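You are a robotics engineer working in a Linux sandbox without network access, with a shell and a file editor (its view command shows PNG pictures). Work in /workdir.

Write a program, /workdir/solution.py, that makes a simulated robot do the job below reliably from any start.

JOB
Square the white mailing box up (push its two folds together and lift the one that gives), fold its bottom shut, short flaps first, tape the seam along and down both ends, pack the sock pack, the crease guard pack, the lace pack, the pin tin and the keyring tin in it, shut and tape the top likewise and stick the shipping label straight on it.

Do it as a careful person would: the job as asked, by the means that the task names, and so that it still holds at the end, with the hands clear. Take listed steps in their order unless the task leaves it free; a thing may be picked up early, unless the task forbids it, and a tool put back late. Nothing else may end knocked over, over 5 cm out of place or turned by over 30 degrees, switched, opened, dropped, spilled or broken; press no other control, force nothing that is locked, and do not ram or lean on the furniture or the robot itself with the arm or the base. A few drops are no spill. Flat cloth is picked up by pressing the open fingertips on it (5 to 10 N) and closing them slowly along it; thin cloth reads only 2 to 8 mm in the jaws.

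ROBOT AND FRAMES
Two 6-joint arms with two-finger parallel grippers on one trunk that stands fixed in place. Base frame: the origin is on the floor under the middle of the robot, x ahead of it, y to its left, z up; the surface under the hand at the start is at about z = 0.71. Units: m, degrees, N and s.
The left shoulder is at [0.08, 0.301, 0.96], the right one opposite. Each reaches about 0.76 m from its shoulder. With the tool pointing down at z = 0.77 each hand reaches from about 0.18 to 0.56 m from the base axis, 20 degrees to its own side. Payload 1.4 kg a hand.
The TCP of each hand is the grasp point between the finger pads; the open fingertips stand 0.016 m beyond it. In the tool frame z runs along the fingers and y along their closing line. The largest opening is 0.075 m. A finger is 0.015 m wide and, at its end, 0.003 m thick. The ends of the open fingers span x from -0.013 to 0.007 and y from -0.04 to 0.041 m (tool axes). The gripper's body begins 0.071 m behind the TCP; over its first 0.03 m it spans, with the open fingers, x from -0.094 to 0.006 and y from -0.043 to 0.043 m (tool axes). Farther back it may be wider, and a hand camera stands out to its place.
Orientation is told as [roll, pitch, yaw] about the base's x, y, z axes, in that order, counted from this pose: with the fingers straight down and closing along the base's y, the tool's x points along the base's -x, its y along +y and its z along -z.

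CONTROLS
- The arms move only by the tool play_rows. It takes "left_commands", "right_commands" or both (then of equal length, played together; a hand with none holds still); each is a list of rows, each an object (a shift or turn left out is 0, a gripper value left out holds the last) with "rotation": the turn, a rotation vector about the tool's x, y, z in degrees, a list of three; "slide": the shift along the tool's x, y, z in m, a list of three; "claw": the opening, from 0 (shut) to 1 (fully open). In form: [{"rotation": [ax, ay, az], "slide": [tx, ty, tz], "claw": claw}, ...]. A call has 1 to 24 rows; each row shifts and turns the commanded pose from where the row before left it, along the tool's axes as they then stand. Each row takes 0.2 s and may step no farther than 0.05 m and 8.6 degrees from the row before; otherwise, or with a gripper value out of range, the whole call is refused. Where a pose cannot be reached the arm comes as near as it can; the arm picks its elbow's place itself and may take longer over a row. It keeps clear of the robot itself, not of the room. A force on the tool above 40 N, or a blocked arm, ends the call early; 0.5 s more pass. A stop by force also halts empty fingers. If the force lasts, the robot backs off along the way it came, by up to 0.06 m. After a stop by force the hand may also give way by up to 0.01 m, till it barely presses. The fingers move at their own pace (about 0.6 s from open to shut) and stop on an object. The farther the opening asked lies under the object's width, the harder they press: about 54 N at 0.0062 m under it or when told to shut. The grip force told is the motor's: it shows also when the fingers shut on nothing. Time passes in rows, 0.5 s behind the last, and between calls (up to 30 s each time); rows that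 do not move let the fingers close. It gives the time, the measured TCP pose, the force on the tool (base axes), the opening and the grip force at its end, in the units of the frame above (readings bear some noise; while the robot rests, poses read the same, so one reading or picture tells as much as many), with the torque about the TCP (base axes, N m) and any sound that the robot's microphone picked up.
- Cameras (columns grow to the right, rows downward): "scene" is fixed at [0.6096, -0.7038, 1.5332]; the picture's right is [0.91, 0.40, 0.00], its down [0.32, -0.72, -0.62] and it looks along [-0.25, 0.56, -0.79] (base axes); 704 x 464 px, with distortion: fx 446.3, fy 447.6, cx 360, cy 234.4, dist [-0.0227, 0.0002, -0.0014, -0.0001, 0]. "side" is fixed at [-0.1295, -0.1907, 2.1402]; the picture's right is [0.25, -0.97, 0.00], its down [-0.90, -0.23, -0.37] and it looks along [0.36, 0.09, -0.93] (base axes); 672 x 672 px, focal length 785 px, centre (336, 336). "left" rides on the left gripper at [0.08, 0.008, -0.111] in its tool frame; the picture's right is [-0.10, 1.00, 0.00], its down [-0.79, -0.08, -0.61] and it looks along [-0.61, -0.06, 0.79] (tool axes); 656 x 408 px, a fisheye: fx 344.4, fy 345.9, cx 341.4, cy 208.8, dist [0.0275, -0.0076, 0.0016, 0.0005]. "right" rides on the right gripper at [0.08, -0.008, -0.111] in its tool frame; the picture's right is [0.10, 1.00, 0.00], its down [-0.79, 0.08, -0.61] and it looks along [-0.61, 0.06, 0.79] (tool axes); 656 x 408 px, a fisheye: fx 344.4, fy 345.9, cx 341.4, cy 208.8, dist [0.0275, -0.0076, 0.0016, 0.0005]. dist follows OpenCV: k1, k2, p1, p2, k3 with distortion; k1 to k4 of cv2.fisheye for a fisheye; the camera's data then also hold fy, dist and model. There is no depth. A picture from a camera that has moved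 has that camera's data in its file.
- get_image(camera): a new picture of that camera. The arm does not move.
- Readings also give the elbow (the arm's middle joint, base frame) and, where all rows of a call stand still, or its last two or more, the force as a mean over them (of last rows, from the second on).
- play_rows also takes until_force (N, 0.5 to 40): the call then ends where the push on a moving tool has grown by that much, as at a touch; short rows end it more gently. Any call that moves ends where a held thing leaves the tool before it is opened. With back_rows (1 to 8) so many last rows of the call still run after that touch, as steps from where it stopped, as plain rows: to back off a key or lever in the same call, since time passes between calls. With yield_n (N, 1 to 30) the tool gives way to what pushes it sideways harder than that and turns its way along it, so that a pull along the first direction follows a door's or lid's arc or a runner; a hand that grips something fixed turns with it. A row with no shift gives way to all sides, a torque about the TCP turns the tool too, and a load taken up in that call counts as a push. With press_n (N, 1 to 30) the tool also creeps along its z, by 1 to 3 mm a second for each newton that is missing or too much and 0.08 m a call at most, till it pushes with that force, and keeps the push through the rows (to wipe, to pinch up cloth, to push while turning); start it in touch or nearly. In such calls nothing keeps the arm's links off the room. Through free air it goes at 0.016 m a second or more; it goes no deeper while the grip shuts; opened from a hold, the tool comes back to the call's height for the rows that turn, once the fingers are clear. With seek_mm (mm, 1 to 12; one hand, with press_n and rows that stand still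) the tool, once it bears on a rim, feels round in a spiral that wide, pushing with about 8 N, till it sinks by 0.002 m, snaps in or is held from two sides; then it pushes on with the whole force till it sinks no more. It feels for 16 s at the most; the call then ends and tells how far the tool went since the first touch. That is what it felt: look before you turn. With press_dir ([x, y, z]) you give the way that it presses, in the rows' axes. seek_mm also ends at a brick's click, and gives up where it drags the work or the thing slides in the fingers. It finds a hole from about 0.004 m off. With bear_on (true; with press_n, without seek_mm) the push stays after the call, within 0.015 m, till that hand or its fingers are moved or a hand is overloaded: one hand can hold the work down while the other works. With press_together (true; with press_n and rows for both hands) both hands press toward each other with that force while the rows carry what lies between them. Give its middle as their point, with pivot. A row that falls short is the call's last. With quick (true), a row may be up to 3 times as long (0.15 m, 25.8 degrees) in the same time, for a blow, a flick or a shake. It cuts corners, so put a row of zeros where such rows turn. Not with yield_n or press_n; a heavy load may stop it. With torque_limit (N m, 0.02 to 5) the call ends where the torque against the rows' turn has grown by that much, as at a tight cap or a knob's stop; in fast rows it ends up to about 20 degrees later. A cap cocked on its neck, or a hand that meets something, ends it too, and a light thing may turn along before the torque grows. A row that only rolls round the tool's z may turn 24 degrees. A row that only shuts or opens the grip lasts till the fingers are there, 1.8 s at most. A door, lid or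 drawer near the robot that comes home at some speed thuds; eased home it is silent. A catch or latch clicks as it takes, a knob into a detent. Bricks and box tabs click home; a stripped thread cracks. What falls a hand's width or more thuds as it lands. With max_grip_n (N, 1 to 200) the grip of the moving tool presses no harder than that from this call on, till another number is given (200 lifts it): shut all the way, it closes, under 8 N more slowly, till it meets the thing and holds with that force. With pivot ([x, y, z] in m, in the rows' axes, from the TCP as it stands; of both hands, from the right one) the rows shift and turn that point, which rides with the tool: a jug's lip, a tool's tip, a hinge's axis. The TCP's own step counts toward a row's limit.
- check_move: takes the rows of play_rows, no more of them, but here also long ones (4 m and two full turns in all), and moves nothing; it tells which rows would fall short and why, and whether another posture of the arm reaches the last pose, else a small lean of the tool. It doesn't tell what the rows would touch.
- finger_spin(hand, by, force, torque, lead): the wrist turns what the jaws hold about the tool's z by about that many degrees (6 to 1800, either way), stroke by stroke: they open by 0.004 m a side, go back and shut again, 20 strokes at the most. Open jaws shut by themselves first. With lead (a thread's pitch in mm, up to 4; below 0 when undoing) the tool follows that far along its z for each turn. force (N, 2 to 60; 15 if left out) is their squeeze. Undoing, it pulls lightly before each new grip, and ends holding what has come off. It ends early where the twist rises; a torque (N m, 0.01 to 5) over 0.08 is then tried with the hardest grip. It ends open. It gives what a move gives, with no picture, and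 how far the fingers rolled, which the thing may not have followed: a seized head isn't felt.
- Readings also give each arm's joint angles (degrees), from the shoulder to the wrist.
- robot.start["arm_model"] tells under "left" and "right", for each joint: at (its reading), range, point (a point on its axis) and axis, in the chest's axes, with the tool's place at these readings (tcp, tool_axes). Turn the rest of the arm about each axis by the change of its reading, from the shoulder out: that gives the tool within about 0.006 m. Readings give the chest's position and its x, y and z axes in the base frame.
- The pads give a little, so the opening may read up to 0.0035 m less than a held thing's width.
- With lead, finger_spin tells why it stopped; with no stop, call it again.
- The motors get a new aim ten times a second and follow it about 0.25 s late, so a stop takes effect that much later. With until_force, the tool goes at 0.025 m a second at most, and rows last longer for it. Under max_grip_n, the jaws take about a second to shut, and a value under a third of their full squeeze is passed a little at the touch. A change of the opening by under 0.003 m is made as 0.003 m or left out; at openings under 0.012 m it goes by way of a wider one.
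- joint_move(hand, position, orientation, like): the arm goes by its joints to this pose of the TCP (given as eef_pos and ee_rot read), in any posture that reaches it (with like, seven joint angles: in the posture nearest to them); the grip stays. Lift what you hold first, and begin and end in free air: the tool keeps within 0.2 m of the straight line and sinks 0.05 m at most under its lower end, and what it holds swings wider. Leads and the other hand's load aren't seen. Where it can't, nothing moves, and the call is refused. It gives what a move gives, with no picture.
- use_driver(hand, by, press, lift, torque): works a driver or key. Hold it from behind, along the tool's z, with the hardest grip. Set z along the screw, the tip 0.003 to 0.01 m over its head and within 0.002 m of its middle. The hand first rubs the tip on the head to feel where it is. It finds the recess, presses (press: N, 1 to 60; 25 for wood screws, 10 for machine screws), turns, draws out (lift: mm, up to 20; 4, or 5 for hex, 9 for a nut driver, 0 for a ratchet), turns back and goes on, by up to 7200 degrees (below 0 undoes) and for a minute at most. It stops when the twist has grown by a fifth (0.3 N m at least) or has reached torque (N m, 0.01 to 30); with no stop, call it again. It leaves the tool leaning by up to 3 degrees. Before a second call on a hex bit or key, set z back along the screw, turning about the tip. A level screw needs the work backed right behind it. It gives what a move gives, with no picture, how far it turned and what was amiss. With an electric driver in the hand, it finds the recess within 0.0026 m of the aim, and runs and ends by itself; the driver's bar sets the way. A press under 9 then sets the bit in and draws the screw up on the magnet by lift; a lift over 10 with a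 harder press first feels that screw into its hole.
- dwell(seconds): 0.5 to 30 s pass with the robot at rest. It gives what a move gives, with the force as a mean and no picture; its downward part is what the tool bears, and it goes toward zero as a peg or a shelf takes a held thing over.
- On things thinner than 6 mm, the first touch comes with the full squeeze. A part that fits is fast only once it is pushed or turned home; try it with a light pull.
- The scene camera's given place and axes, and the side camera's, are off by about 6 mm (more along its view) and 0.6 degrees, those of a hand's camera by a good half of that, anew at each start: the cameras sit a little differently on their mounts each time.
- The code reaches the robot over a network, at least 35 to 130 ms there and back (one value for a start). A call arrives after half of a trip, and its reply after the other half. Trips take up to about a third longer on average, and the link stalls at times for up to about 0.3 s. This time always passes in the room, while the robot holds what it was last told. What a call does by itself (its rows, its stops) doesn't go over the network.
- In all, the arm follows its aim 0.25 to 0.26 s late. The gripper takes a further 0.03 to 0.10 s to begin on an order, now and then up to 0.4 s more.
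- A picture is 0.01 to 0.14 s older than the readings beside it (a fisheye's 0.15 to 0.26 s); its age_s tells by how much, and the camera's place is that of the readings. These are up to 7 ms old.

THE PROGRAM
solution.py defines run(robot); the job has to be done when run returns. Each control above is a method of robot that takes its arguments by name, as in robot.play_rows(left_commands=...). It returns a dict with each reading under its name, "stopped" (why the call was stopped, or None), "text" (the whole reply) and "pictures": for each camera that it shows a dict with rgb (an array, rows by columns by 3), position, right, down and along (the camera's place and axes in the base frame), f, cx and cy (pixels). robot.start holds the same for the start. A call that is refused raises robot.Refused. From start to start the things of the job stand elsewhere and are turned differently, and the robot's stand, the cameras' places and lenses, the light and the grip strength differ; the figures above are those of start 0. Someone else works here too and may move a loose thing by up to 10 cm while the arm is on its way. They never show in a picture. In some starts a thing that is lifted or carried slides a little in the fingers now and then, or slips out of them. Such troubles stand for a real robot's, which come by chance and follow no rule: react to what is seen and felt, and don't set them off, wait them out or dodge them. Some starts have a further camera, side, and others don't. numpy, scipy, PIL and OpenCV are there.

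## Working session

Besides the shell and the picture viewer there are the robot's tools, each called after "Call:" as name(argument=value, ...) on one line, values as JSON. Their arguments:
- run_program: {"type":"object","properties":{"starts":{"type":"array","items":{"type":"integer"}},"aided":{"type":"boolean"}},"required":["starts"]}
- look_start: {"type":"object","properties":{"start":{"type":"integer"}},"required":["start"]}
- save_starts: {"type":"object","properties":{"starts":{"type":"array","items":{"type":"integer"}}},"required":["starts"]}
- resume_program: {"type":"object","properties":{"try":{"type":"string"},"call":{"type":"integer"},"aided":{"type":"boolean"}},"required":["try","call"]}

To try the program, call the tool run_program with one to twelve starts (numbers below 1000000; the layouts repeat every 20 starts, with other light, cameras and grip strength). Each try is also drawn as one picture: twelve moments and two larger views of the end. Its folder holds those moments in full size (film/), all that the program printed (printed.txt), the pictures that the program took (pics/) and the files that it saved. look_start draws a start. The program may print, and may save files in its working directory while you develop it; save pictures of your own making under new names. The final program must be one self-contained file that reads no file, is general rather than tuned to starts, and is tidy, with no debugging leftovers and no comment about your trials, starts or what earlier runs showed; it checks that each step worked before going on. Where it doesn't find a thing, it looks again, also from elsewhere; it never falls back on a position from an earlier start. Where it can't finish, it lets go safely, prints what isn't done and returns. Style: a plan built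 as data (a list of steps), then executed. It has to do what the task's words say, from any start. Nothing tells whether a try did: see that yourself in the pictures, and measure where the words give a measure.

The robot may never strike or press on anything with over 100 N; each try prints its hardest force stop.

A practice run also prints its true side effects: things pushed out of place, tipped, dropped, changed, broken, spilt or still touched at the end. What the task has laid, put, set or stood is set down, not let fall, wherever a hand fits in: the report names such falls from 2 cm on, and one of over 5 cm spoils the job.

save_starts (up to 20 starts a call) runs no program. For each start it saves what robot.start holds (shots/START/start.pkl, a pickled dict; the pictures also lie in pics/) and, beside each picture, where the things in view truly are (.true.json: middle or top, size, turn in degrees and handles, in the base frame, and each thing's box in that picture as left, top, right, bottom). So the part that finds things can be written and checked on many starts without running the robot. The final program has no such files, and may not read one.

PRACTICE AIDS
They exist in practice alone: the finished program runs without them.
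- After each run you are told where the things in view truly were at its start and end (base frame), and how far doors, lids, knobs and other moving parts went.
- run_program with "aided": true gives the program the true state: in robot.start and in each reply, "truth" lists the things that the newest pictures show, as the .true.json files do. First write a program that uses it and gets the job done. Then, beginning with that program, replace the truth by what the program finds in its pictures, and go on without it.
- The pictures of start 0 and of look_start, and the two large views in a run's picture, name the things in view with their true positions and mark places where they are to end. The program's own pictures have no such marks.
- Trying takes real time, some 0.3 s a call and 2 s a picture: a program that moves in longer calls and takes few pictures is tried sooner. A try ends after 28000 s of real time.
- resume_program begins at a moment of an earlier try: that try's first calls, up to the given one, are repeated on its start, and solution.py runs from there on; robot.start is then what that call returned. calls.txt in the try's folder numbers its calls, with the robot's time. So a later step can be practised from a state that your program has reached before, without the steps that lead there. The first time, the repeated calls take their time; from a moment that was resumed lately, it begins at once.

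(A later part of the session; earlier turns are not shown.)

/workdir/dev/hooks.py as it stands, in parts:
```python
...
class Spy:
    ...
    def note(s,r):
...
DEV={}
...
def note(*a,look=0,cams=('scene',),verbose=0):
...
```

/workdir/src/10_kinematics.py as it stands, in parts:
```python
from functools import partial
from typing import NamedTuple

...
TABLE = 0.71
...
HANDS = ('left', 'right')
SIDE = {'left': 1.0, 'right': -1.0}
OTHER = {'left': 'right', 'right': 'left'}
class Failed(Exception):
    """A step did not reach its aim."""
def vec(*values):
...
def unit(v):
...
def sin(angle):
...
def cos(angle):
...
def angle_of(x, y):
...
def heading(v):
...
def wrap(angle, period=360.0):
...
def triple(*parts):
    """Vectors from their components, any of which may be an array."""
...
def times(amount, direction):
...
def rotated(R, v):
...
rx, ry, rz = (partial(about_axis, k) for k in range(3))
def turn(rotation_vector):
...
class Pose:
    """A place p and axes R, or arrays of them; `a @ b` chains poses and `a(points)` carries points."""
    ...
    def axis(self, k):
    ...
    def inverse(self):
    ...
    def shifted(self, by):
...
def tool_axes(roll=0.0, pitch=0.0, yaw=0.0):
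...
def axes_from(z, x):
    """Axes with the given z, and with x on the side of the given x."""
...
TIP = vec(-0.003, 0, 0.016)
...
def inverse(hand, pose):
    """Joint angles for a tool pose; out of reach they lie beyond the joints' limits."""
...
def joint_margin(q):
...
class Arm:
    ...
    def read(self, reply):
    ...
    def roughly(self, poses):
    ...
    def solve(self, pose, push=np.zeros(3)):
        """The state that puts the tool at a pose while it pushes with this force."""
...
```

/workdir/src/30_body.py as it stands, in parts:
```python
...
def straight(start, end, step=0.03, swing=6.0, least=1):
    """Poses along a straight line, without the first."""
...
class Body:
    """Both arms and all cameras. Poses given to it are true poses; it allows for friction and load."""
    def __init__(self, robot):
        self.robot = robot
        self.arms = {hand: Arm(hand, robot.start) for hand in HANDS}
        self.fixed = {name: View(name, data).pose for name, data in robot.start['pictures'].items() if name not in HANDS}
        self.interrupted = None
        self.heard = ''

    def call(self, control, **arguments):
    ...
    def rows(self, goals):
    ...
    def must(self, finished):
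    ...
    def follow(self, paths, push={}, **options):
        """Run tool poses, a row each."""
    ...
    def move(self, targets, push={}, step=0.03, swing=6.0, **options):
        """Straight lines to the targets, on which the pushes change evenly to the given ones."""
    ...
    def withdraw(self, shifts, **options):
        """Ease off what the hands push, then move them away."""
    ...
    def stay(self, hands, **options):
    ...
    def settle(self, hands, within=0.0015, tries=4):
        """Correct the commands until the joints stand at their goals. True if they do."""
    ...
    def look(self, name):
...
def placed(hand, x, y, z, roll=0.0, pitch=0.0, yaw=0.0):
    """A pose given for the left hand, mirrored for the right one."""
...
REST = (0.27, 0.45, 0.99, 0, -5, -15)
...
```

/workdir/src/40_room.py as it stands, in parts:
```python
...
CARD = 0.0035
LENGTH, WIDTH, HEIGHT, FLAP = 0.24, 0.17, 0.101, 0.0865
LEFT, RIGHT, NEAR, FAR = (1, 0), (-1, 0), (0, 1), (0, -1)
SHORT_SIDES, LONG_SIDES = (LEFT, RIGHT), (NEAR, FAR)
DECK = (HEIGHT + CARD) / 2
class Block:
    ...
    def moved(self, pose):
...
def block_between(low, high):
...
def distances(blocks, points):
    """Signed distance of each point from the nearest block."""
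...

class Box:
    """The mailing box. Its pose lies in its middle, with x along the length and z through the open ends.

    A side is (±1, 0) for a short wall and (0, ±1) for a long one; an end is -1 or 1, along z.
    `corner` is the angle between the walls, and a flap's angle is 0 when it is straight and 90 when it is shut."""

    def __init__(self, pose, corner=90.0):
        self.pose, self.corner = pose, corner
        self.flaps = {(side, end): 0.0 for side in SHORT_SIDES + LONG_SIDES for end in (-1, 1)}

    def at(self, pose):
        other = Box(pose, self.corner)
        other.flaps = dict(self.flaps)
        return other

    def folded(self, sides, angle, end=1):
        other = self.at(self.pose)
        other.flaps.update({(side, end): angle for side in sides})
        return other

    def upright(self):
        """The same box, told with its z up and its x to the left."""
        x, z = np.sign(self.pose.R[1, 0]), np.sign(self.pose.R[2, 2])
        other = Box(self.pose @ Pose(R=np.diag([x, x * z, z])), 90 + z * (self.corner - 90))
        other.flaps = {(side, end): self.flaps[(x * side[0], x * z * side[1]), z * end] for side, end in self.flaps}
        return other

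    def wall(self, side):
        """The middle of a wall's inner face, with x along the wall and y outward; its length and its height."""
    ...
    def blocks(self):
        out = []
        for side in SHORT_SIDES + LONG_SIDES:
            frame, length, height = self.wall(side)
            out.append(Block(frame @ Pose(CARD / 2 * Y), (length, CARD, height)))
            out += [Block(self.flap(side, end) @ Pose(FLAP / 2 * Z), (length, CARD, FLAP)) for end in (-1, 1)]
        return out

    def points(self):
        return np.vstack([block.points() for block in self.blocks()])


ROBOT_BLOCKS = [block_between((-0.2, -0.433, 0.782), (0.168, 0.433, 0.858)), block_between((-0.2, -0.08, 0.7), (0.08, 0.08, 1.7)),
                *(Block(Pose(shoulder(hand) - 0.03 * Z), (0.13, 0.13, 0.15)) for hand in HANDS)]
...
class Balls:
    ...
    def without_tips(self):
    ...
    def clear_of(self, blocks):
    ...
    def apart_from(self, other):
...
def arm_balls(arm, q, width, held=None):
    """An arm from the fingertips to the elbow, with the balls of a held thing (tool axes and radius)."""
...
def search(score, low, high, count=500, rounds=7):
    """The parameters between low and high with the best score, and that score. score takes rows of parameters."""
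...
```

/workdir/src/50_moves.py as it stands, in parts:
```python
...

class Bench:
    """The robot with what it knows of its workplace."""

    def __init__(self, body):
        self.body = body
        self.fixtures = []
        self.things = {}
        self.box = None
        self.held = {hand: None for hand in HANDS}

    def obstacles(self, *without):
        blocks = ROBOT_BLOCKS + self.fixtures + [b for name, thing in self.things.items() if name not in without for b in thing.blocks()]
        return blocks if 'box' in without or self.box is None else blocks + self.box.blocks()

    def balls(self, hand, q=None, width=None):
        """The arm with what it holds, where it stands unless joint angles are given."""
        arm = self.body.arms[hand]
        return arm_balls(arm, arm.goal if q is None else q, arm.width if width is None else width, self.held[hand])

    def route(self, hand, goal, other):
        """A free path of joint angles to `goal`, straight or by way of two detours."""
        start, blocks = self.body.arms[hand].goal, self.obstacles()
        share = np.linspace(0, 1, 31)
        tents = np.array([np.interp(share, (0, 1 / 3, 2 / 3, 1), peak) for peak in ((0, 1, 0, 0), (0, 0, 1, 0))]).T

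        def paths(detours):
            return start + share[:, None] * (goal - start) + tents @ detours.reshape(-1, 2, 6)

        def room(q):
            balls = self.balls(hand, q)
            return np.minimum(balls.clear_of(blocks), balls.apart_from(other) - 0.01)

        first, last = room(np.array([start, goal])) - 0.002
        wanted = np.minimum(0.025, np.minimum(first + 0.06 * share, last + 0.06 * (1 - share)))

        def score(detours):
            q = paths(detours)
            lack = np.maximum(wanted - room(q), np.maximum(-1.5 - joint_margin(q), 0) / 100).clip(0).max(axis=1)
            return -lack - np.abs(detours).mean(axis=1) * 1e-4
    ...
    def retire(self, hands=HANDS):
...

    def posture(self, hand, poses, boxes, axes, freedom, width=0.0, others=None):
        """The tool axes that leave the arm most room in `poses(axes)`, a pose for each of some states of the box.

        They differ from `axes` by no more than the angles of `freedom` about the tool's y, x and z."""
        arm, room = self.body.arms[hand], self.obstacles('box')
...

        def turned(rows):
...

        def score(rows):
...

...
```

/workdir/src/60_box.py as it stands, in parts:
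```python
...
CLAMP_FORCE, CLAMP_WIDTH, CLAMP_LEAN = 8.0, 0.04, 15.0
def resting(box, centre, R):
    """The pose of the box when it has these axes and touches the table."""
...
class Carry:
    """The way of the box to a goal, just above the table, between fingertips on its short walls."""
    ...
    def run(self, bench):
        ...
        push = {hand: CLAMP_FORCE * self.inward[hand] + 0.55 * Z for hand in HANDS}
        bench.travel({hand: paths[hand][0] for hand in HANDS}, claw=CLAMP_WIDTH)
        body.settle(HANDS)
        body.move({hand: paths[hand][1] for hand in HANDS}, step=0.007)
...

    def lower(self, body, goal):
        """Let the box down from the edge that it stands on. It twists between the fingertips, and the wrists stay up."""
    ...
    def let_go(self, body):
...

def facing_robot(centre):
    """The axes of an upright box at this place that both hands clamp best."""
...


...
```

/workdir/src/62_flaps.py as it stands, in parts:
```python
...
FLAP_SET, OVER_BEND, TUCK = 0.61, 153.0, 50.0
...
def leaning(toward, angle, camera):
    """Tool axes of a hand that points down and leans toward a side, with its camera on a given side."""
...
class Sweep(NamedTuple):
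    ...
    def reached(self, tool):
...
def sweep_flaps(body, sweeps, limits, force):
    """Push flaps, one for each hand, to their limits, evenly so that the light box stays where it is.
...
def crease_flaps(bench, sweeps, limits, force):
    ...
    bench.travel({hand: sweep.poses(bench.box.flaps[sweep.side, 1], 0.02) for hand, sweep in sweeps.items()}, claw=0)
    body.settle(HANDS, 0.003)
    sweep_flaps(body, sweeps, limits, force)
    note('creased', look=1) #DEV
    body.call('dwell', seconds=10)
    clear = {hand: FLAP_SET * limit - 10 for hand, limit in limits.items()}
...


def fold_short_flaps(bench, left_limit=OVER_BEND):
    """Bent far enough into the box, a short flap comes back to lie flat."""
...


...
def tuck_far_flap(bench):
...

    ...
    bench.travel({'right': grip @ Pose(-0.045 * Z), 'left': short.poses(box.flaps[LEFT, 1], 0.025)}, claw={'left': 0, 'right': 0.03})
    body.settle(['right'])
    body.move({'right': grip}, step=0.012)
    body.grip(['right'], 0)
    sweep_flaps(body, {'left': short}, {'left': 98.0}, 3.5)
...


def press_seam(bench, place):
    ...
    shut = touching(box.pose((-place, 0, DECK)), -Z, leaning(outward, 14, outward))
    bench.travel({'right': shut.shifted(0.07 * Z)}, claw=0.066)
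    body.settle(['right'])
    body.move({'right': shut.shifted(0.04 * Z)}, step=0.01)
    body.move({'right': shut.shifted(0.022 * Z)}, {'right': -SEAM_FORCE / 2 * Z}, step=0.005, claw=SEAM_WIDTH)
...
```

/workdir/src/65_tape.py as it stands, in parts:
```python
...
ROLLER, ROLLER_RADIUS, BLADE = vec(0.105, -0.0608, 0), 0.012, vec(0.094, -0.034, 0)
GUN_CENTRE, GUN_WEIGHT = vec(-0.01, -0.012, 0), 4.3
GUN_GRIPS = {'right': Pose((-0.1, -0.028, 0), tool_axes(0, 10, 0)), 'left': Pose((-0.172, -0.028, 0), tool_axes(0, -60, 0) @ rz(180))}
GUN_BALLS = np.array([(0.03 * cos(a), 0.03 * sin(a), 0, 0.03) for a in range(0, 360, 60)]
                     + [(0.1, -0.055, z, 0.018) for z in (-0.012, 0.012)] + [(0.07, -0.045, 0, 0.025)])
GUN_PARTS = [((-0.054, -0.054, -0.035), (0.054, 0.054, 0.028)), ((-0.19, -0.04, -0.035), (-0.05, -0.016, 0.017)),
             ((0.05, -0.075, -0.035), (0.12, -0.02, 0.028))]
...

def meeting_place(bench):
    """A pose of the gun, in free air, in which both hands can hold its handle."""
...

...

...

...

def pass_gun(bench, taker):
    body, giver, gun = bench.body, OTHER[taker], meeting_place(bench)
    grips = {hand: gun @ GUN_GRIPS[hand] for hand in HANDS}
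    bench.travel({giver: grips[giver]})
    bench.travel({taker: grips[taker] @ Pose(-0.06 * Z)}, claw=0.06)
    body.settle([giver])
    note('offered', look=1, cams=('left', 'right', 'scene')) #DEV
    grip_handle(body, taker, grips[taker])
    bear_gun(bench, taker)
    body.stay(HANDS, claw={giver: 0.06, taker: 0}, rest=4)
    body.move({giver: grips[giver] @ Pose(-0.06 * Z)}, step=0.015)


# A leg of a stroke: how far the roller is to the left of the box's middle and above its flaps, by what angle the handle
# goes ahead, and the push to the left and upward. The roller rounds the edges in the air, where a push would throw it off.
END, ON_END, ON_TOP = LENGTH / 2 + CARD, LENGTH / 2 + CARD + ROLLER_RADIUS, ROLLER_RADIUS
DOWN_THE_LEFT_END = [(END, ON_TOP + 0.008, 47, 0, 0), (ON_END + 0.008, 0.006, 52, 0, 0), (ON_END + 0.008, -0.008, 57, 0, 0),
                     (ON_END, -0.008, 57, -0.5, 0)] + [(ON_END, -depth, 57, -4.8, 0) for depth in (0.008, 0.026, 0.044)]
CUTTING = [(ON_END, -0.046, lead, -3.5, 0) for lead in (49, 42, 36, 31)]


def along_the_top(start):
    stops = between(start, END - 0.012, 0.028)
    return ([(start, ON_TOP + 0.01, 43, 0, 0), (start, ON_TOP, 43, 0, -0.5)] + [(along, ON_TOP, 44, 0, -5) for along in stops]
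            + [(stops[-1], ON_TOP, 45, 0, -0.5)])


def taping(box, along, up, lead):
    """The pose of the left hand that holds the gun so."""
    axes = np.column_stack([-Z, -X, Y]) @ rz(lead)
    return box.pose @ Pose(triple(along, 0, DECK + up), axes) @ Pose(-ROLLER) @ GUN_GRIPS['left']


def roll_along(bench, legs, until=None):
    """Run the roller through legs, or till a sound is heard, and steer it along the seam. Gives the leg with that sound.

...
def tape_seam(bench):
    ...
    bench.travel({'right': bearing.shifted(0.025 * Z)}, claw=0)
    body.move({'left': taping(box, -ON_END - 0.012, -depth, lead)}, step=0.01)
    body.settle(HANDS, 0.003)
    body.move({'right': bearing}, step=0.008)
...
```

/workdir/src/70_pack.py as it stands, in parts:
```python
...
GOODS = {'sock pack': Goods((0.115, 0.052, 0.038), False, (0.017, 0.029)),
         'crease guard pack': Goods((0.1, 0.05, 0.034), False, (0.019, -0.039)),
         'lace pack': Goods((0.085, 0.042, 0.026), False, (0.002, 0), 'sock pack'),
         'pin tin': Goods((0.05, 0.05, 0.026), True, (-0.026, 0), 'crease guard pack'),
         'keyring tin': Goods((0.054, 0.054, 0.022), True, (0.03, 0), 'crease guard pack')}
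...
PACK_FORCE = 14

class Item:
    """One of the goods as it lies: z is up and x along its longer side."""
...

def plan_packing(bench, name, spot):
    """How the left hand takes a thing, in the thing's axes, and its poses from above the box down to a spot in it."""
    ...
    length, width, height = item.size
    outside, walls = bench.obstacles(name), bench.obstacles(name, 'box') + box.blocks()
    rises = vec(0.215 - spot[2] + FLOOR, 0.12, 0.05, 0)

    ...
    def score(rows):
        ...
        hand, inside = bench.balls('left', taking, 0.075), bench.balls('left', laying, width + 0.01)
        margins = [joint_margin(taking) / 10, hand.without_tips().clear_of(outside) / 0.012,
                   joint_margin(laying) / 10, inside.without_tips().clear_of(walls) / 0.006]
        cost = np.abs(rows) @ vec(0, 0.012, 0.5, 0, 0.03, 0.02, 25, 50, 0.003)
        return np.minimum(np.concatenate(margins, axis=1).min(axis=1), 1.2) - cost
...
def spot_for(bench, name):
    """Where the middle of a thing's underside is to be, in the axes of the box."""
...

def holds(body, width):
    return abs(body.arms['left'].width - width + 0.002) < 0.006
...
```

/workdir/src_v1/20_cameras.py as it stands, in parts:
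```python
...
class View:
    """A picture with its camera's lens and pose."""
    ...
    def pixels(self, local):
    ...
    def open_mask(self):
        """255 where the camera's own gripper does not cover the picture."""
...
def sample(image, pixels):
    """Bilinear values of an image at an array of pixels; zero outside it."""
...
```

```bash
cd /workdir && cp -r src src_v2 && cp dev/hooks.py dev/hooks_v2.py && python3 - <<'E'
def sub(p,a,b,n=1):
    s=open(p).read(); assert a in s,(p,a); open(p,'w').write(s.replace(a,b) if n==0 else s.replace(a,b,n))
# ---- room
p='src/40_room.py'
sub(p,'''    def __init__(self, pose, corner=90.0):
        self.pose, self.corner = pose, corner
        self.flaps = {(side, end): 0.0 for side in SHORT_SIDES + LONG_SIDES for end in (-1, 1)}

    def at(self, pose):
        other = Box(pose, self.corner)
        other.flaps = dict(self.flaps)
        return other
''','''    def __init__(self, pose, corner=90.0):
        self.pose, self.corner, self.top_end = pose, corner, 1
        self.flaps = {(side, end): 0.0 for side in SHORT_SIDES + LONG_SIDES for end in (-1, 1)}

    @property
    def top(self):
        """The direction in which the top of the box points."""
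        return self.top_end * self.pose.axis(2)

    def at(self, pose):
        other = Box(pose, self.corner)
        other.flaps, other.top_end = dict(self.flaps), self.top_end
        return other
''')
sub(p,'''        """The same box, told with its z up and its x to the left."""
        x, z = np.sign(self.pose.R[1, 0]), np.sign(self.pose.R[2, 2])
        other = Box(self.pose @ Pose(R=np.diag([x, x * z, z])), 90 + z * (self.corner - 90))
        other.flaps = {(side, end): self.flaps[(x * side[0], x * z * side[1]), z * end] for side, end in self.flaps}
        return other
''','''        """The same box, told with its z up if it stands on its head."""
        if self.pose.R[2, 2] > -0.7:
            return self
        other = Box(self.pose @ Pose(R=rx(180)), 180 - self.corner)
        other.flaps = {(side, end): self.flaps[(side[0], -side[1]), -end] for side, end in self.flaps}
        other.top_end = -self.top_end
        return other
''')
sub(p,'''class Box:''','''class Thing:
    """Something rigid: its pose, and blocks in its own axes that fill it."""

    def __init__(self, pose, parts):
        self.pose, self.parts = pose, parts

    def at(self, pose):
        other = copy(self)
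        other.pose = pose
        return other

    def blocks(self):
        return [part.moved(self.pose) for part in self.parts]

    def points(self):
        return np.vstack([block.points() for block in self.blocks()])


class Box(Thing):''')
sub(p,'''        self.pose, self.corner, self.top_end = pose, corner, 1
''','''        super().__init__(pose, [])
        self.corner, self.top_end = corner, 1
''')
sub(p,'''    def at(self, pose):
        other = Box(pose, self.corner)
        other.flaps, other.top_end = dict(self.flaps), self.top_end
        return other

    def folded(self, sides, angle, end=1):
        other = self.at(self.pose)
        other.flaps.update({(side, end): angle for side in sides})
        return other
''','''    def folded(self, sides, angle, end=1):
        other = copy(self)
        other.flaps = {**self.flaps, **{(side, end): angle for side in sides}}
        return other
''')
sub(p,'''        return out

    def points(self):
        return np.vstack([block.points() for block in self.blocks()])
''','''        return out
''')
sub('src/10_kinematics.py','from functools import partial','from copy import copy\nfrom functools import partial')
sub('src/10_kinematics.py','from typing import NamedTuple','from typing import Callable, NamedTuple')
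# ---- bench
p='src/50_moves.py'
sub(p,'''        self.fixtures = []
        self.things = {}
        self.box = None
        self.held = {hand: None for hand in HANDS}

    def obstacles(self, *without):
        blocks = ROBOT_BLOCKS + self.fixtures + [b for name, thing in self.things.items() if name not in without for b in thing.blocks()]
        return blocks if 'box' in without or self.box is None else blocks + self.box.blocks()

    def balls(self, hand, q=None, width=None):
        """The arm with what it holds, where it stands unless joint angles are given."""
        arm = self.body.arms[hand]
        return arm_balls(arm, arm.goal if q is None else q, arm.width if width is None else width, self.held[hand])
''','''        self.things = {}
        self.homes = {}
        self.loads = dict.fromkeys(HANDS)
        self.taped = self.labelled = False

    @property
    def box(self):
        return self.things['box']

    @box.setter
    def box(self, box):
        self.things['box'] = box

    def holder(self, name):
        return next((hand for hand, load in self.loads.items() if load and load.name == name), None)

    def load(self, hand, load):
        """From now on the hand carries this load, or none."""
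        arm = self.body.arms[hand]
        target, self.loads[hand] = arm.target, load
        arm.carried, arm.contact = ([(load.grip.inverse()(load.centre), -load.weight * Z)], load.grip.inverse()(load.contact)) if load else ([], TIP)
        arm.goal = arm.solve(target, arm.push)[:6]

    def obstacles(self, *without):
        return ROBOT_BLOCKS + [block for name, thing in self.things.items() if name not in without and not self.holder(name) for block in thing.blocks()]

    def balls(self, hand, q=None, width=None):
        """The arm with what it holds, where it stands unless joint angles are given."""
        arm, load = self.body.arms[hand], self.loads[hand]
        held = load and np.column_stack([load.grip.inverse()(load.balls[:, :3]), load.balls[:, 3]])
        return arm_balls(arm, arm.goal if q is None else q, arm.width if width is None else width, held)
''')
sub(p,'''class Bench:''','''class Load(NamedTuple):
    """A thing in a hand. The hand's grip, balls that fill the thing, and its two points are told in its own axes."""
    name: str
    grip: Pose
    width: float
    balls: np.ndarray
    weight: float = 0.0
    centre: np.ndarray = 0 * Z
    contact: np.ndarray = 0 * Z


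class Bench:''')
sub(p,'''    def posture(self''','''    def keep_hold(self, hand):
        """Fails if the fingers show that they no longer have the load."""
        load = self.loads[hand]
        if abs(self.body.arms[hand].width - load.width + 0.001) > 0.006:
            self.load(hand, None)
            raise Failed(f'the {load.name} is not in the {hand} hand')

    def back_off(self):
        """Get the hands out of whatever they touch, keeping what they carry."""
        body = self.body
        for hand, arm in body.arms.items():
            with suppress(Failed):
                if self.loads[hand]:
                    self.keep_hold(hand)
            body.stay([hand], claw=None if self.loads[hand] else max(arm.width + 0.012, 0.03), rest=3)
        for hand in HANDS:
            back = Z if self.loads[hand] else unit(0.3 * Z - body.goal(hand).axis(2))
            for distance in 0.05, 0.025:
                with suppress(Failed):
                    if self.balls(hand).clear_of(self.obstacles()) < 0.04:
                        body.withdraw({hand: distance * back})

    def posture(self''')
sub('src/10_kinematics.py','from copy import copy','from contextlib import suppress\nfrom copy import copy')
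E
cat > src/52_sight.py <<'E'


# ---------------------------------------------------------------- looking at things

def viewpoint(bench, hand, points, azimuth, elevation, others):
    """A free pose from which the hand's camera sees most of the points, from about this direction."""
    arm, lens, blocks = bench.body.arms[hand], bench.body.lenses[hand], bench.obstacles()
    centre = (points.min(axis=0) + points.max(axis=0)) / 2
    distance = 0.14 + 1.2 * np.linalg.norm(points - centre, axis=1).max()
    mask = lens.open_mask().astype(np.float32) / 255

    def cameras(rows):
        around, above, farther, roll, across, down = np.moveaxis(rows, -1, 0)
        back = rz(azimuth + around) @ ry(-elevation - above)
        return Pose(centre + times(distance + farther, back[..., 0]), back @ ry(-90) @ rz(roll) @ ry(across) @ rx(down))

    def score(rows):
        camera = cameras(rows[:, None])
        q = arm.roughly(camera[:, 0] @ arm.mount.inverse())
        balls = bench.balls(hand, q, 0.075)
        room = np.min([joint_margin(q) / 8, balls.clear_of(blocks) / 0.045, balls.apart_from(others) / 0.06], axis=0)
        seen = sample(mask, lens.pixels(camera.inverse()(points))).mean(axis=1)
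        return 2 * np.minimum(room, 1) + seen - np.abs(rows[:, :3]) @ vec(0.004, 0.006, 1.5) - np.abs(q - arm.goal).max(axis=1) / 1000

    high = vec(50, 25, 0.08, 180, 35, 25)
    best, quality = search(score, -high, high, count=200)
    note('viewpoint', hand, best.round(2), quality, verbose=1) #DEV
    if quality < 1:
        raise Failed(f'the {hand} hand finds no place to look from')
    return cameras(best) @ arm.mount.inverse()


def look_over(bench, points, directions):
    """Bring hands to where they see the points from their directions (azimuth, elevation), and take pictures."""
    points, targets = points[::1 + len(points) // 60], {}
    standing = {hand: bench.balls(hand) for hand in HANDS}
    for hand, direction in directions.items():
        other = OTHER[hand]
        idle = bench.balls(other, bench.body.arms[other].roughly(placed(other, *REST)))
        targets[hand] = viewpoint(bench, hand, points, *direction, idle if other in directions and other not in targets else standing[other])
        standing[hand] = bench.balls(hand, bench.body.arms[hand].roughly(targets[hand]))
    bench.travel(targets, claw={hand: 0 if bench.loads[hand] else 0.075 for hand in targets}, rest=3)
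    return glance(bench, [*directions])


def glance(bench, hands=HANDS):
    return [bench.body.look(name) for name in (*hands, 'scene')]
E
cat > src/55_square.py <<'E'


# ---------------------------------------------------------------- squaring the flat box up

def tip_at(point, R):
    return Pose(point - rotated(R, TIP), R)


def lying(x, y, angle):
    """The pose of the flat box whose length has this heading."""
    return Pose(triple(x, y, TABLE + 0.0065), rz(angle) @ rx(90))


def flat_spot(bench):
    """Where the flat box is best squared: between the boards, and with room to rise between the robot and the leaflet."""
    boards = [block for name in BOARDS for block in bench.things[name].blocks()]
    leaflet, edge = bench.things['leaflet'].blocks(), bench.things['table'].pose.p[0]
    outline = Box(Pose(), 178).points()
    fingers = vec(1, 0, 0) * (LENGTH + WIDTH + 0.03) / 2 * np.array([[1], [-1]])
    risen = Box(Pose((WIDTH / 2, WIDTH / 2, 0))).points()

    def score(rows):
        poses = lying(*rows.T[..., None])
        flat, up = poses(np.vstack([outline, fingers])) * (1, 1, 0) + TABLE * Z, poses(risen)
        room = np.minimum(distances(boards + leaflet, flat).min(axis=1), distances(ROBOT_BLOCKS + leaflet, up).min(axis=1) + 0.006)
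        x, y, angle = rows.T
        facing = 90 + angle_of(x - 0.06, y + WIDTH / 2) / 2
        return np.minimum(room / 0.012, 1) - 4 * np.abs(x - max(0.35, edge + 0.1)) - 3 * np.abs(y + 0.1) - np.abs(angle - facing) / 60

    return lying(*search(score, (0.27, -0.22, 82), (0.47, 0.1, 100), count=60)[0])


def is_near(pose, goal, distance, angle):
    return np.linalg.norm((pose.p - goal.p)[:2]) < distance and abs(wrap(heading(pose.axis(0)) - heading(goal.axis(0)))) < angle


def flat_box_is_placed(bench):
    return bench.box.corner < 170 or is_near(bench.box.pose, flat_spot(bench), 0.009, 2.5)


def drag_box(bench):
    """Slide the flat box over the table under the fingertips of both hands."""
    body, start, goal = bench.body, bench.box.pose, flat_spot(bench)
    ahead = np.clip(0.37 - (start.p[0] + goal.p[0]) / 2, -0.1, 0.1)
    way = [start, *straight(start, goal, 0.008, 2, least=4)]
    paths = {hand: [tip_at(pose((0.11 * SIDE[hand], 0.002, ahead)), rz(heading(pose.axis(0)) - 90) @ tool_axes(-8 * SIDE[hand]))
                    for pose in way] for hand in HANDS}
    bench.travel({hand: path[0].shifted(0.04 * Z) for hand, path in paths.items()}, claw=0)
    confirm(bench, 'box')
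    body.move({hand: path[0] for hand, path in paths.items()}, step=0.012)
    body.move({hand: path[0] for hand, path in paths.items()}, dict.fromkeys(HANDS, -5 * Z))
    body.must(body.follow(paths, {hand: 2 * unit(path[-1].p - path[0].p + 1e-6) - 5 * Z for hand, path in paths.items()}, rest=1))
    for _ in range(2):
        body.stay(HANDS, rest=1)
        body.move({hand: body.goal(hand).shifted(-body.arms[hand].miss * (1, 1, 0)) for hand in HANDS},
                  {hand: body.arms[hand].push for hand in HANDS}, step=0.005, rest=1)
    body.withdraw(dict.fromkeys(HANDS, 0.04 * Z))
    bench.box = bench.box.at(goal)


class Folds:
    """The ground plan of the lying box: the origin is under the fold that stays down, y points away from the other."""

    def __init__(self, box):
        along = unit(box.pose.axis(0) * (1, 1, 0))
        corner = box.wall(FAR)[0].p + LENGTH / 2 * along
        self.frame = Pose((*corner[:2], TABLE), rz(heading(along) - 90))

    def slide(self, by):
        self.frame = self.frame @ Pose(by * Y)

    def box(self, angle):
        """The box whose walls have come up by this angle."""
        centre = (self.rising(angle) + (0, CARD)) / 2
        return Box(self.frame @ Pose((0, *centre), rz(90) @ rx(90)), 180 - angle)

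    def tool(self, y, z, tilt):
        """Shut fingers whose inner edge is at this place, the hand leaning to the left by `tilt`."""
        R = tool_axes(-tilt)
        edge = -0.003 * R[:, 1] * (1 if y > -0.05 else -1)
        return self.frame @ tip_at(vec(0, y, z) - edge, R)

    def stop(self, tilt):
        """The left fingertips, standing on the table against the fold that stays down."""
        return self.tool(0, 0.006 * sin(tilt), tilt)

    def force(self, y, z):
        return self.frame.R @ vec(0, y, z)

    @staticmethod
    def rising(angle):
        """Where the fold that gives is, when its wall has come up by this angle."""
        return vec(-LENGTH - WIDTH * cos(angle), CARD + WIDTH * sin(angle))

    @staticmethod
    def tilts(angle):
        return np.interp(angle, (40, 100), (30, 52)), np.interp(angle, (20, 90), (-35, -22))


def tip_gap(body):
    return np.linalg.norm(body.pose('left')(TIP) - body.pose('right')(TIP))


def squeeze_folds(body, folds, far, force, tilts, **options):
    way = unit(vec(0, CARD) - far)
    push = {'left': folds.force(-force * way[0], -3), 'right': folds.force(*force * way)}
    body.must(body.move({'left': folds.stop(tilts[0]), 'right': folds.tool(*far, tilts[1])}, push, step=0.008, swing=3, **options))


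def part_folds(bench, folds, height):
    """Push the folds together, lifting the one that gives, until the walls part.

    The fingertips' edges must bear on the middle of the folds: on the outer corners they would hold the box shut."""
    body, span = bench.body, LENGTH + WIDTH
    beside = partial(folds.tool, -span - 0.014)
    bench.travel({'left': folds.stop(30).shifted(0.05 * Z), 'right': beside(0.05, 0)}, claw=0)
    confirm(bench, 'box')
    body.move({'left': folds.stop(30).shifted(0.012 * Z), 'right': beside(0.012, 0)})
    body.settle(HANDS)
    body.move({'left': folds.stop(30), 'right': beside(0, 0)}, dict.fromkeys(HANDS, -3 * Z), step=0.005, rest=1)
    height += np.clip(body.pose('right')(TIP)[2] - TABLE, -0.003, 0.003)
    note('touch', body.pose('left')(TIP)[2] - TABLE - 0.0015, body.pose('right')(TIP)[2] - TABLE) #DEV
    body.move({'right': beside(height, 0)}, step=0.005)
    body.settle(['right'], 0.0007)
    body.move({'right': folds.tool(-span, height, 0)}, step=0.004)
    squeeze_folds(body, folds, vec(-span, height), 5, (30, 0), rest=1)
    lifted = vec(-span * cos(7), height + span * sin(7))
    squeeze_folds(body, folds, lifted, 6, (30, 0))
    squeeze_folds(body, folds, lifted, 7, (30, -35), rest=1)
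    flat = tip_gap(body)
    for force in (11, 14, 17, 20, 23):
        squeeze_folds(body, folds, lifted, force, (30, -35), rest=3)
        note('press', force, flat - tip_gap(body), body.arms['left'].force[1], body.arms['right'].force[1]) #DEV
        if body.arms['left'].force[1] - body.arms['right'].force[1] < 8:
            raise Failed('the fingertips slipped off the folds')
        if flat - tip_gap(body) > 0.0025:
            return
    raise Failed('the folds did not give')


def catch_folds(bench, folds, angle):
    """Put the fingertips to the folds of a box that is partly open."""
    left, right = folds.tilts(angle)
    bench.travel({'left': folds.stop(left).shifted(folds.force(0.03, 0.03)), 'right': folds.tool(*folds.rising(angle) + (-0.03, 0.01), right)}, claw=0)
    confirm(bench, 'box')
    bench.body.move({'left': folds.stop(left).shifted(folds.force(0.01, 0.004))}, step=0.012)
    bench.body.settle(HANDS)
    squeeze_folds(bench.body, folds, folds.rising(angle), 0, (left, right))


def raise_walls(body, folds, start):
    """Carry the fold that gives along its arc to well past square."""
    for angle in np.linspace(start, 108, int((108 - start) / 13) + 2)[1:]:
        squeeze_folds(body, folds, folds.rising(angle), np.interp(angle, (20, 40, 60, 100), (10, 7, 5, 4)), folds.tilts(angle))
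    body.move({'right': folds.tool(*folds.rising(108), -22)}, {'right': folds.force(2, -10)}, rest=1)
    body.move({'left': folds.tool(0.07, 0.06, 52)})
    body.move({'left': folds.tool(0.17, 0.1, 38)})


def bend_over(body, folds, seconds):
    """With the right fingertips on the risen fold, hold the walls far past square, so that the creases take a set."""
    arm = body.arms['right']
    body.follow({'right': [folds.tool(*folds.rising(angle), -22) for angle in np.arange(108, 137, 3)]}, {'right': folds.force(1.5, -10)}, rest=1)
    note('bent', (folds.frame.inverse()(arm.pose(TIP))), arm.force) #DEV
    body.call('dwell', seconds=seconds)
    folds.slide(np.clip(folds.frame.inverse()(arm.pose(TIP))[1] - folds.rising(135)[0] + 0.003, -0.03, 0.06))
    body.follow({'right': [folds.tool(*folds.rising(angle) + (0, 0.002), -22) for angle in np.arange(135, 89, -4)]})
    body.move({'right': folds.tool(*folds.rising(90) + (-0.03, 0.03), -22)})


def square_box(bench):
    folds, angle = Folds(bench.box), 180 - bench.box.corner
    folds.slide(0.006)
    if angle < 10:
        part_folds(bench, folds, (0.0095, 0.0105, 0.0085)[bench.attempt % 3])
    else:
        catch_folds(bench, folds, angle)
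    bench.box = folds.box(60)
    raise_walls(bench.body, folds, max(angle, 20))
    bend_over(bench.body, folds, 16)
    bench.box = folds.box(90)


def box_is_square(bench):
    return bench.box.corner < 98
E
python3 - <<'E'
def sub(p,a,b,n=1):
    s=open(p).read(); assert a in s,(p,a); open(p,'w').write(s.replace(a,b) if n==0 else s.replace(a,b,n))
p='/workdir/src/60_box.py'
sub(p,'''        bench.travel({hand: paths[hand][0] for hand in HANDS}, claw=CLAMP_WIDTH)
''','''        if self.margin < -0.3:
            raise Failed('the hands cannot clamp the box where it is')
        bench.travel({hand: paths[hand][0] for hand in HANDS}, claw=CLAMP_WIDTH)
        confirm(bench, 'box')
''')
s=open(p).read(); s=s[:s.index('def facing_robot')]+'''def work_spot(bench):
    """Where the upright box stands best, as the pose of its footprint."""
    edge, leaflet = bench.things['table'].pose.p[0], bench.things['leaflet'].pose.p[0]
    middle = np.mean([bench.things[name].pose.p[1] for name in BOARDS]) + 0.01
    x = min(max(0.365, edge + 0.105), leaflet - 0.11)
    y = np.clip(middle, -0.06, -0.035)
    return Pose((x, y, TABLE), rz(90 + heading(vec(x - 0.06, y)) / 2))


def roll_box(bench):
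    """Tip the box over by a quarter turn, away from the robot."""
    start, spot = bench.box.pose, work_spot(bench)
    axes = spot.R @ rx(90) @ rz(-heading(start.axis(0))) @ start.R
    depth = WIDTH / 2 + CARD if abs(axes[2, 2]) > 0.7 else HEIGHT / 2 + FLAP
    goal = resting(bench.box, spot.p, axes)
    carry = Carry(bench, goal.turned(turn(-(8 if goal.p[2] > start.p[2] else 20) * spot.axis(0)), spot(depth * Y)))
    carry.run(bench)
    carry.lower(bench.body, goal)
    carry.let_go(bench.body)
    bench.box = bench.box.at(goal).upright()


def shift_box(bench):
    spot, start = work_spot(bench), bench.box.pose
    goal = resting(bench.box, spot.p, spot.R @ rz(-heading(start.axis(0))) @ start.R)
    carry = Carry(bench, goal)
    carry.run(bench)
    carry.let_go(bench.body)
    bench.box = bench.box.at(goal)


def box_is_placed(bench):
    return is_near(bench.box.pose, work_spot(bench), 0.022, 7)


def box_is_between_hands(bench):
    return -0.13 < bench.box.pose.p[1] < 0.065


def push_box(bench):
    """With two fingertips on a short wall, push the box toward the middle."""
    body, box = bench.body, bench.box
    hand = 'left' if box.pose.p[1] > 0 else 'right'
    inward = -SIDE[hand] * box.pose.axis(0)
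    travel = abs(box.pose.p[1] + 0.03) - 0.05
    shifts = times(vec(-0.02, 0, travel), inward)
    poses = partial(touching, box.pose.p - inward * (LENGTH / 2 + CARD) + shifts, inward, width=0.05)
    boxes = [box.at(box.pose.shifted(shift)) for shift in shifts[[1, 1, 2]]]
    path = poses(bench.posture(hand, poses, boxes, leaning(-inward, 55, -Z), (25, 12, 10), 0.05))
    bench.travel({hand: path[0]}, claw=0.05)
    confirm(bench, 'box')
    body.move({hand: path[2]}, {hand: 0.5 * inward}, step=0.008)
    body.withdraw({hand: -0.025 * inward})
    bench.box = boxes[-1]
'''
open(p,'w').write(s)

p='/workdir/src/62_flaps.py'
sub(p,'''    body.settle(HANDS, 0.003)
    sweep_flaps(body, sweeps, limits, force)
    note('creased', look=1) #DEV
''','''    confirm(bench, 'box')
    body.settle(HANDS, 0.003)
    sweep_flaps(body, sweeps, limits, force)
''')
sub(p,'''    body.settle(['right'])
    body.move({'right': grip}, step=0.012)
''','''    confirm(bench, 'box')
    body.settle(['right'])
    body.move({'right': grip}, step=0.012)
''')
sub(p,'''claw=0.066)
''','''claw=0.066)
    confirm(bench, 'box')
''')
open(p,'a').write('''

def flaps_are_past(sides, angle, bench):
    return all(bench.box.flaps[side, 1] > angle for side in sides)
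''')

p='/workdir/src/65_tape.py'
s=open(p).read()
a=s.index('GUN_PARTS'); b=s.index('def meeting_place')
s=s[:a]+'''GUN_PARTS = [block_between((-0.054, -0.054, -0.029), (0.054, 0.054, 0.028)), block_between((-0.19, -0.04, -0.029), (-0.05, -0.016, 0.017)),
             block_between((0.05, -0.075, -0.029), (0.12, -0.02, 0.028))]


def grip_handle(bench, hand, pose):
    body = bench.body
    body.settle([hand])
    body.move({hand: pose}, step=0.015)
    body.grip([hand], 0)
    if not 0.016 < body.arms[hand].width < 0.027:
        raise Failed('the handle of the tape gun is not in the hand')
    bench.load(OTHER[hand], None)
    bench.load(hand, Load(GUN, GUN_GRIPS[hand], 0.023, GUN_BALLS, GUN_WEIGHT, GUN_CENTRE, ROLLER))


def take_gun(bench):
    find(bench, GUN)
    grip = bench.things[GUN].pose @ GUN_GRIPS['right']
    bench.travel({'right': grip @ Pose(-0.06 * Z)}, claw=0.05)
    confirm(bench, GUN)
    grip_handle(bench, 'right', grip)
    bench.body.move({'right': grip.shifted(0.09 * Z)}, step=0.012)
    bench.keep_hold('right')


def put_gun_back(bench):
    body, grip = bench.body, bench.homes[GUN] @ bench.loads['right'].grip
    bench.travel({'right': grip.shifted(0.09 * Z)})
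    body.move({'right': grip.shifted(0.012 * Z)}, step=0.015)
    body.settle(['right'], 0.003)
    body.move({'right': grip}, step=0.004)
    bench.load('right', None)
    bench.things[GUN] = bench.things[GUN].at(bench.homes[GUN])
    body.stay(['right'], rest=2)
    body.grip(['right'], 0.05)
    body.move({'right': grip @ Pose(-0.07 * Z)}, step=0.015)


'''+s[b:]
a=s.index('def pass_gun'); b=s.index('# A leg of a stroke')
s=s[:a]+'''def pass_gun(bench, taker):
    body, giver, gun = bench.body, OTHER[taker], meeting_place(bench)
    grip = gun @ GUN_GRIPS[taker]
    bench.retire([taker])
    bench.travel({giver: gun @ bench.loads[giver].grip})
    bench.travel({taker: grip @ Pose(-0.06 * Z)}, claw=0.06)
    body.settle([giver])
    note('offered', look=1) #DEV
    grip_handle(bench, taker, grip)
    body.stay(HANDS, claw={giver: 0.06, taker: 0}, rest=4)
    body.move({giver: body.goal(giver) @ Pose(-0.06 * Z)}, step=0.015)
    bench.keep_hold(taker)
    bench.retire([giver])


def fetch_gun(bench):
    """Only the right hand reaches the gun, and only the left one can pull it along the seam."""
    if not bench.holder(GUN):
        take_gun(bench)
    pass_gun(bench, 'left')


def return_gun(bench):
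    if bench.holder(GUN) == 'left':
        pass_gun(bench, 'right')
    if not bench.holder(GUN):
        take_gun(bench)
    put_gun_back(bench)


def gun_is_home(bench):
    return not bench.holder(GUN) and is_near(bench.things[GUN].pose, bench.homes[GUN], 0.03, 12)


'''+s[b:]
s=s.replace('''    body.move({'left': taping(box, -ON_END - 0.012, -depth, lead)}, step=0.01)
''','''    confirm(bench, 'box')
    body.move({'left': taping(box, -ON_END - 0.012, -depth, lead)}, step=0.01)
''')
open(p,'w').write(s)

p='/workdir/src/70_pack.py'
s=open(p).read()
a=s.index('class Item'); b=s.index('def plan_packing')
s=s[:a]+'''class Item(Thing):
    """One of the goods as it lies: z is up and x along its longer side."""

    def __init__(self, pose, size, round):
        self.size, self.round = np.array(size), round
        super().__init__(pose, [Block(Pose(R=rz(angle)), self.size * (0.95, 0.52, 1)) for angle in (0, 60, 120)] if round else [Block(Pose(), size)])

    def balls(self):
        radius = self.size[1:].max() / 2
        return np.column_stack([times(np.linspace(-1, 1, 3) * (self.size[0] / 2 - radius), X), np.full(3, radius)])


'''+s[b:]
s=s.replace("(0.002, 0), 'sock pack'","(0.002, 0.007), 'sock pack'")
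s=s.replace('''    outside, walls = bench.obstacles(name), bench.obstacles(name, 'box') + box.blocks()
''','''    blocks = bench.obstacles(name)
    goods = [block for other in GOODS if other != name for block in bench.things[other].blocks()]
''')
s=s.replace('''        margins = [joint_margin(taking) / 10, hand.without_tips().clear_of(outside) / 0.012,
                   joint_margin(laying) / 10, inside.without_tips().clear_of(walls) / 0.006]
''','''        margins = [joint_margin(taking) / 10, hand.without_tips().clear_of(blocks) / 0.012, hand.clear_of(goods) / 0.008,
                   joint_margin(laying) / 10, inside.without_tips().clear_of(blocks) / 0.006, inside.clear_of(goods) / 0.004 + 0.5]
''')
s=s[:s.index('def holds')]+'''def take_item(bench, name, grasp):
    body, item = bench.body, bench.things[name]
    taken = item.pose @ grasp
    bench.travel({'left': taken.shifted(0.06 * Z)}, claw=0.075)
    confirm(bench, name)
    body.move({'left': taken.shifted(0.03 * Z)})
    body.settle(['left'])
    body.move({'left': taken}, step=0.01)
    body.grip(['left'], 0, PACK_FORCE)
    bench.load('left', Load(name, grasp, item.size[1], item.balls(), contact=grasp(TIP)))
    bench.keep_hold('left')
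    body.must(body.move({'left': taken.shifted(0.07 * Z)}, step=0.015))
    bench.keep_hold('left')


def set_item_down(bench, path, lying):
    """Lower the thing in the left hand along poses, let go of it, and rise the same way."""
    body, load = bench.body, bench.loads['left']
    for pose in path[1:-1]:
        body.must(body.move({'left': pose}, step=0.018))
    body.settle(['left'])
    body.move({'left': path[-1]}, step=0.008, rest=1)
    note('laid', body.arms['left'].width, body.arms['left'].miss * 1000) #DEV
    body.grip(['left'], load.width + 0.01)
    bench.load('left', None)
    bench.things[load.name] = bench.things[load.name].at(lying)
    for pose in path[-2::-1]:
        body.move({'left': pose}, step=0.02)


def put_item_back(bench):
    load = bench.loads['left']
    lying = bench.things[load.name].pose
    path = [(lying @ load.grip).shifted(rise * Z) for rise in (0.07, 0.02, 0)]
    bench.travel({'left': path[0]})
    set_item_down(bench, path, lying)


def pack(name, bench):
    spot, box = spot_for(bench, name), bench.box
    grasp, laid = plan_packing(bench, name, spot)
    take_item(bench, name, grasp)
    bench.travel({'left': laid[0]})
    bench.body.settle(['left'], 0.003)
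    confirm(bench, 'box')
    bench.keep_hold('left')
    lying = laid[3] @ grasp.inverse()
    set_item_down(bench, list(laid), Pose((*lying.p[:2], box.pose(spot)[2] + bench.things[name].size[2] / 2), rz(heading(lying.axis(0)))))


def is_packed(name, bench):
    return not bench.holder(name) and np.all(np.abs(bench.box.pose.inverse()(bench.things[name].pose.p)) < vec(LENGTH, WIDTH, HEIGHT) / 2)
'''
open(p,'w').write(s)
sub('/workdir/src/30_body.py','''        self.interrupted = None
''','''        self.lenses = {hand: View(hand, robot.start['pictures'][hand]) for hand in HANDS}
        self.interrupted = None
''')
sub('/workdir/src/50_moves.py','''        self.taped = self.labelled = False
''','''        self.taped = self.labelled = False
        self.attempt = 0
''')
sub('/workdir/src/50_moves.py','''class Load(''','''GUN, FEEDER, BOARDS = 'tape gun', 'label feeder', ('prize board', 'work board')


class Load(''')
E
cat > src/75_label.py <<'E'


# ---------------------------------------------------------------- the label

# The feeder's axes are those of the label on it: x points away from the end that hangs over.
LABEL_LENGTH, LABEL_WIDTH, LABEL_BITE, LABEL_DROOP, LABEL_SLOPE = 0.114, 0.076, 0.013, 6.0, 32.0
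FEEDER_PARTS = [block_between((-0.033, -0.06, -0.075), (0.085, 0.06, 0))]
LABEL_PLACE = Pose((0, -0.045, DECK))
LABEL_BALLS = np.array([(x, y, z, 0.02) for x, z in ((0.0, 0), (0.045, -0.01)) for y in (-0.022, 0.022)])


def label_axes(slope):
    return axes_from(vec(cos(slope), 0, -sin(slope)), Y)


def take_label(bench):
    """Pinch the end that hangs over the feeder and peel the label off."""
    find(bench, FEEDER)
    body, label, arm, blocks = bench.body, bench.things[FEEDER].pose, bench.body.arms['right'], bench.obstacles(FEEDER)
    pinch = (LABEL_BITE - LABEL_LENGTH / 2) * X

    def room(slope):
        q = arm.roughly(label @ tip_at(pinch, label_axes(slope)) @ Pose([0 * Z, -0.035 * Z]))
        return min(joint_margin(q).min() / 8, bench.balls('right', q, 0.04).clear_of(blocks).min() / 0.012, 1) - slope / 200

    grip = label @ tip_at(pinch, label_axes(max(range(40, 66, 5), key=room)))
    bench.travel({'right': grip @ Pose(-0.035 * Z)}, claw=0.036)
    confirm(bench, FEEDER)
    body.settle(['right'])
    body.move({'right': grip}, step=0.008)
    body.settle(['right'])
    body.grip(['right'], 0)
    body.move({'right': grip.shifted(0.11 * Z)}, step=0.008, rest=2)
    bench.load('right', Load('label', tip_at(pinch, label_axes(0)), 0.001, LABEL_BALLS, contact=pinch))


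def label_hanging(place, angle):
    """The hand that holds the label at this angle to the box, with the free end in its place."""
    free = LABEL_LENGTH - LABEL_BITE - 0.001
    return place @ tip_at(triple(LABEL_LENGTH / 2 - free * cos(angle), 0, free * sin(angle)), label_axes(LABEL_SLOPE))


def dab(body, spots, width):
    """Press on one spot after another. Wiping would drag the box along."""
    heights, forces = np.tile([0.007, 0.007, 0, 0, 0, 0], len(spots)), np.tile([0, 0, 3, 7, 7, 3], len(spots))
    poses = [spots[k // 6].shifted(height * Z) for k, height in enumerate(heights)]
    body.move({'left': poses[0].shifted(0.005 * Z)}, claw=width, rest=1)
    body.follow({'left': poses}, {'left': times(-forces, Z)})


def stick_label(bench):
    """Set the free end down first, lower the rest, hold it with the left hand while the right one leaves, and press it on."""
    body, place = bench.body, bench.box.pose @ LABEL_PLACE
    along, start = place.axis(0), LABEL_SLOPE + LABEL_DROOP
    spots = [tip_at(place(x * X), leaning(along, 5, along)) for x in np.linspace(0.045, -0.047, 7)]
    first = label_hanging(place, start)
    bench.travel({'right': first.shifted(0.05 * Z), 'left': spots[0].shifted(0.06 * Z + 0.04 * along)}, claw={'left': 0.05, 'right': 0})
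    confirm(bench, 'box')
    body.move({'right': first.shifted(0.012 * Z)}, step=0.01)
    body.settle(['right'])
    body.move({'right': first}, step=0.003, rest=1)
    body.follow({'right': label_hanging(place, np.linspace(start, 7, 12))}, rest=2)
    body.move({'left': spots[0].shifted(0.012 * Z)}, step=0.02)
    body.move({'left': spots[0]}, step=0.006)
    body.move({'left': spots[0]}, {'left': -7 * Z}, rest=1)
    body.grip(['right'], 0.012)
    bench.load('right', None)
    body.move({'right': body.goal('right').shifted(-0.04 * along + 0.005 * Z)}, step=0.005, rest=1)
    body.move({'right': body.goal('right').shifted(-0.08 * along + 0.06 * Z)})
    body.withdraw({'left': 0.012 * Z})
    for width, way in (0.056, spots), (0.02, spots[::-1]):
        dab(body, way, width)
        body.withdraw({'left': 0.012 * Z})
    body.withdraw({'left': 0.04 * Z})
E
cat > src/90_plan.py <<'E'


# ---------------------------------------------------------------- the plan

class Step(NamedTuple):
    """An aim, the action that reaches it, the look that follows, the test of what was seen, and what must hold before."""
    aim: str
    act: Callable
    look: Callable
    reached: Callable
    needs: tuple = ()
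    tries: int = 4


def look_at_box(bench):
    find(bench, 'box')


def look_at_gun(bench):
    if not bench.holder(GUN):
        find(bench, GUN)


def look_at_item(name, bench):
    if bench.holder(name):
        put_item_back(bench)
    find(bench, name)


GUN_HOME = Step('put the tape gun back', return_gun, look_at_gun, gun_is_home)
GUN_READY = Step('take the tape gun', fetch_gun, look_at_gun, lambda bench: bench.holder(GUN) == 'left')
BETWEEN_HANDS = Step('push the box between the hands', push_box, look_at_box, box_is_between_hands)
IN_PLACE = Step('set the box on the work spot', shift_box, look_at_box, box_is_placed, (GUN_HOME, BETWEEN_HANDS))
FLAT_IN_PLACE = Step('draw the flat box to the work spot', drag_box, look_at_box, flat_box_is_placed)
LABEL_READY = Step('take the label', take_label, look_at_label, lambda bench: bench.holder('label'))


def turning(aim, reached):
    return Step(aim, roll_box, look_at_box, reached, (BETWEEN_HANDS,), tries=5)


def taping_steps(end, *before):
    long_flaps = Step(f'fold the long {end} flaps', fold_long_flaps, look_at_box, partial(flaps_are_past, LONG_SIDES, 42), (IN_PLACE, *before))
    tack = Step(f'tack the {end} flaps down', tack_seam, look_at_box, partial(flaps_are_past, LONG_SIDES, 82), (IN_PLACE, GUN_READY))
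    return [long_flaps, tack, Step(f'tape the {end} seam', tape_seam, look_at_box, lambda bench: bench.taped, (tack, IN_PLACE, GUN_READY)), GUN_HOME]


PLAN = [
    Step('find the things on the table', survey_table, lambda bench: None, lambda bench: bench.homes, tries=2),
    Step('square the box up', square_box, look_at_box, box_is_square, (FLAT_IN_PLACE,), tries=7),
    turning('turn the box bottom up', lambda bench: bench.box.top[2] < -0.9),
    Step('fold the short bottom flaps', partial(fold_short_flaps, OVER_BEND), look_at_box, partial(flaps_are_past, SHORT_SIDES, 84), (IN_PLACE,)),
    *taping_steps('bottom'),
    turning('tip the box on its side', lambda bench: bench.box.top[2] > -0.5),
    turning('turn the box top up', lambda bench: bench.box.top[2] > 0.9),
    *(Step(f'pack the {name}', partial(pack, name), partial(look_at_item, name), partial(is_packed, name), (IN_PLACE,), tries=5) for name in GOODS),
    Step('fold the short top flaps', partial(fold_short_flaps, 105.0), look_at_box,
         lambda bench: flaps_are_past([RIGHT], 84, bench) and flaps_are_past([LEFT], 50, bench), (IN_PLACE,)),
    Step('tuck the far flap over the short ones', tuck_far_flap, look_at_box, partial(flaps_are_past, [FAR], 20), (IN_PLACE,)),
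    *taping_steps('top'),
    Step('stick the label on', stick_label, look_at_label, lambda bench: bench.labelled, (IN_PLACE, LABEL_READY), tries=3),
]


def achieve(bench, step):
    """Act and look until the step's aim is seen to be reached."""
    for attempt in range(step.tries):
        if step.reached(bench):
            return
        for need in step.needs:
            achieve(bench, need)
        bench.attempt = attempt
        begin(bench, step.aim) #DEV
        try:
            step.act(bench)
        except Failed as trouble:
            print(f'{step.aim}: {trouble}')
            bench.back_off()
        step.look(bench)
    if not step.reached(bench):
        raise Failed(f'could not {step.aim}')


def clear_hands(bench):
    """Set down what the hands still hold, and take them away from the work."""
    for attempt in range(2):
        with suppress(Failed):
            if attempt:
                bench.back_off()
            if bench.holder(GUN):
                return_gun(bench)
            if bench.loads['left']:
                put_item_back(bench)
            bench.retire()
            return


def run(robot):
    bench = Bench(Body(robot))
    for done, step in enumerate(PLAN):
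        try:
            achieve(bench, step)
        except (Failed, robot.Refused) as trouble:
            print(f'Stopped: {trouble}. Not done: {"; ".join(rest.aim for rest in PLAN[done:])}.')
            break
    clear_hands(bench)
E
sed -i 's/^def fold_short_flaps(bench, left_limit=OVER_BEND):/def fold_short_flaps(left_limit, bench):/' src/62_flaps.py
cat > src/53_find.py <<'E'


# ---------------------------------------------------------------- finding things (stand-in)

def survey_table(bench): return DEV['eyes'].survey_table(bench)
def find(bench, name): return DEV['eyes'].find(bench, name)
def confirm(bench, name): return DEV['eyes'].confirm(bench, name)
def look_at_label(bench): return DEV['eyes'].look_at_label(bench)
E
echo ok
```

```text
ok
```

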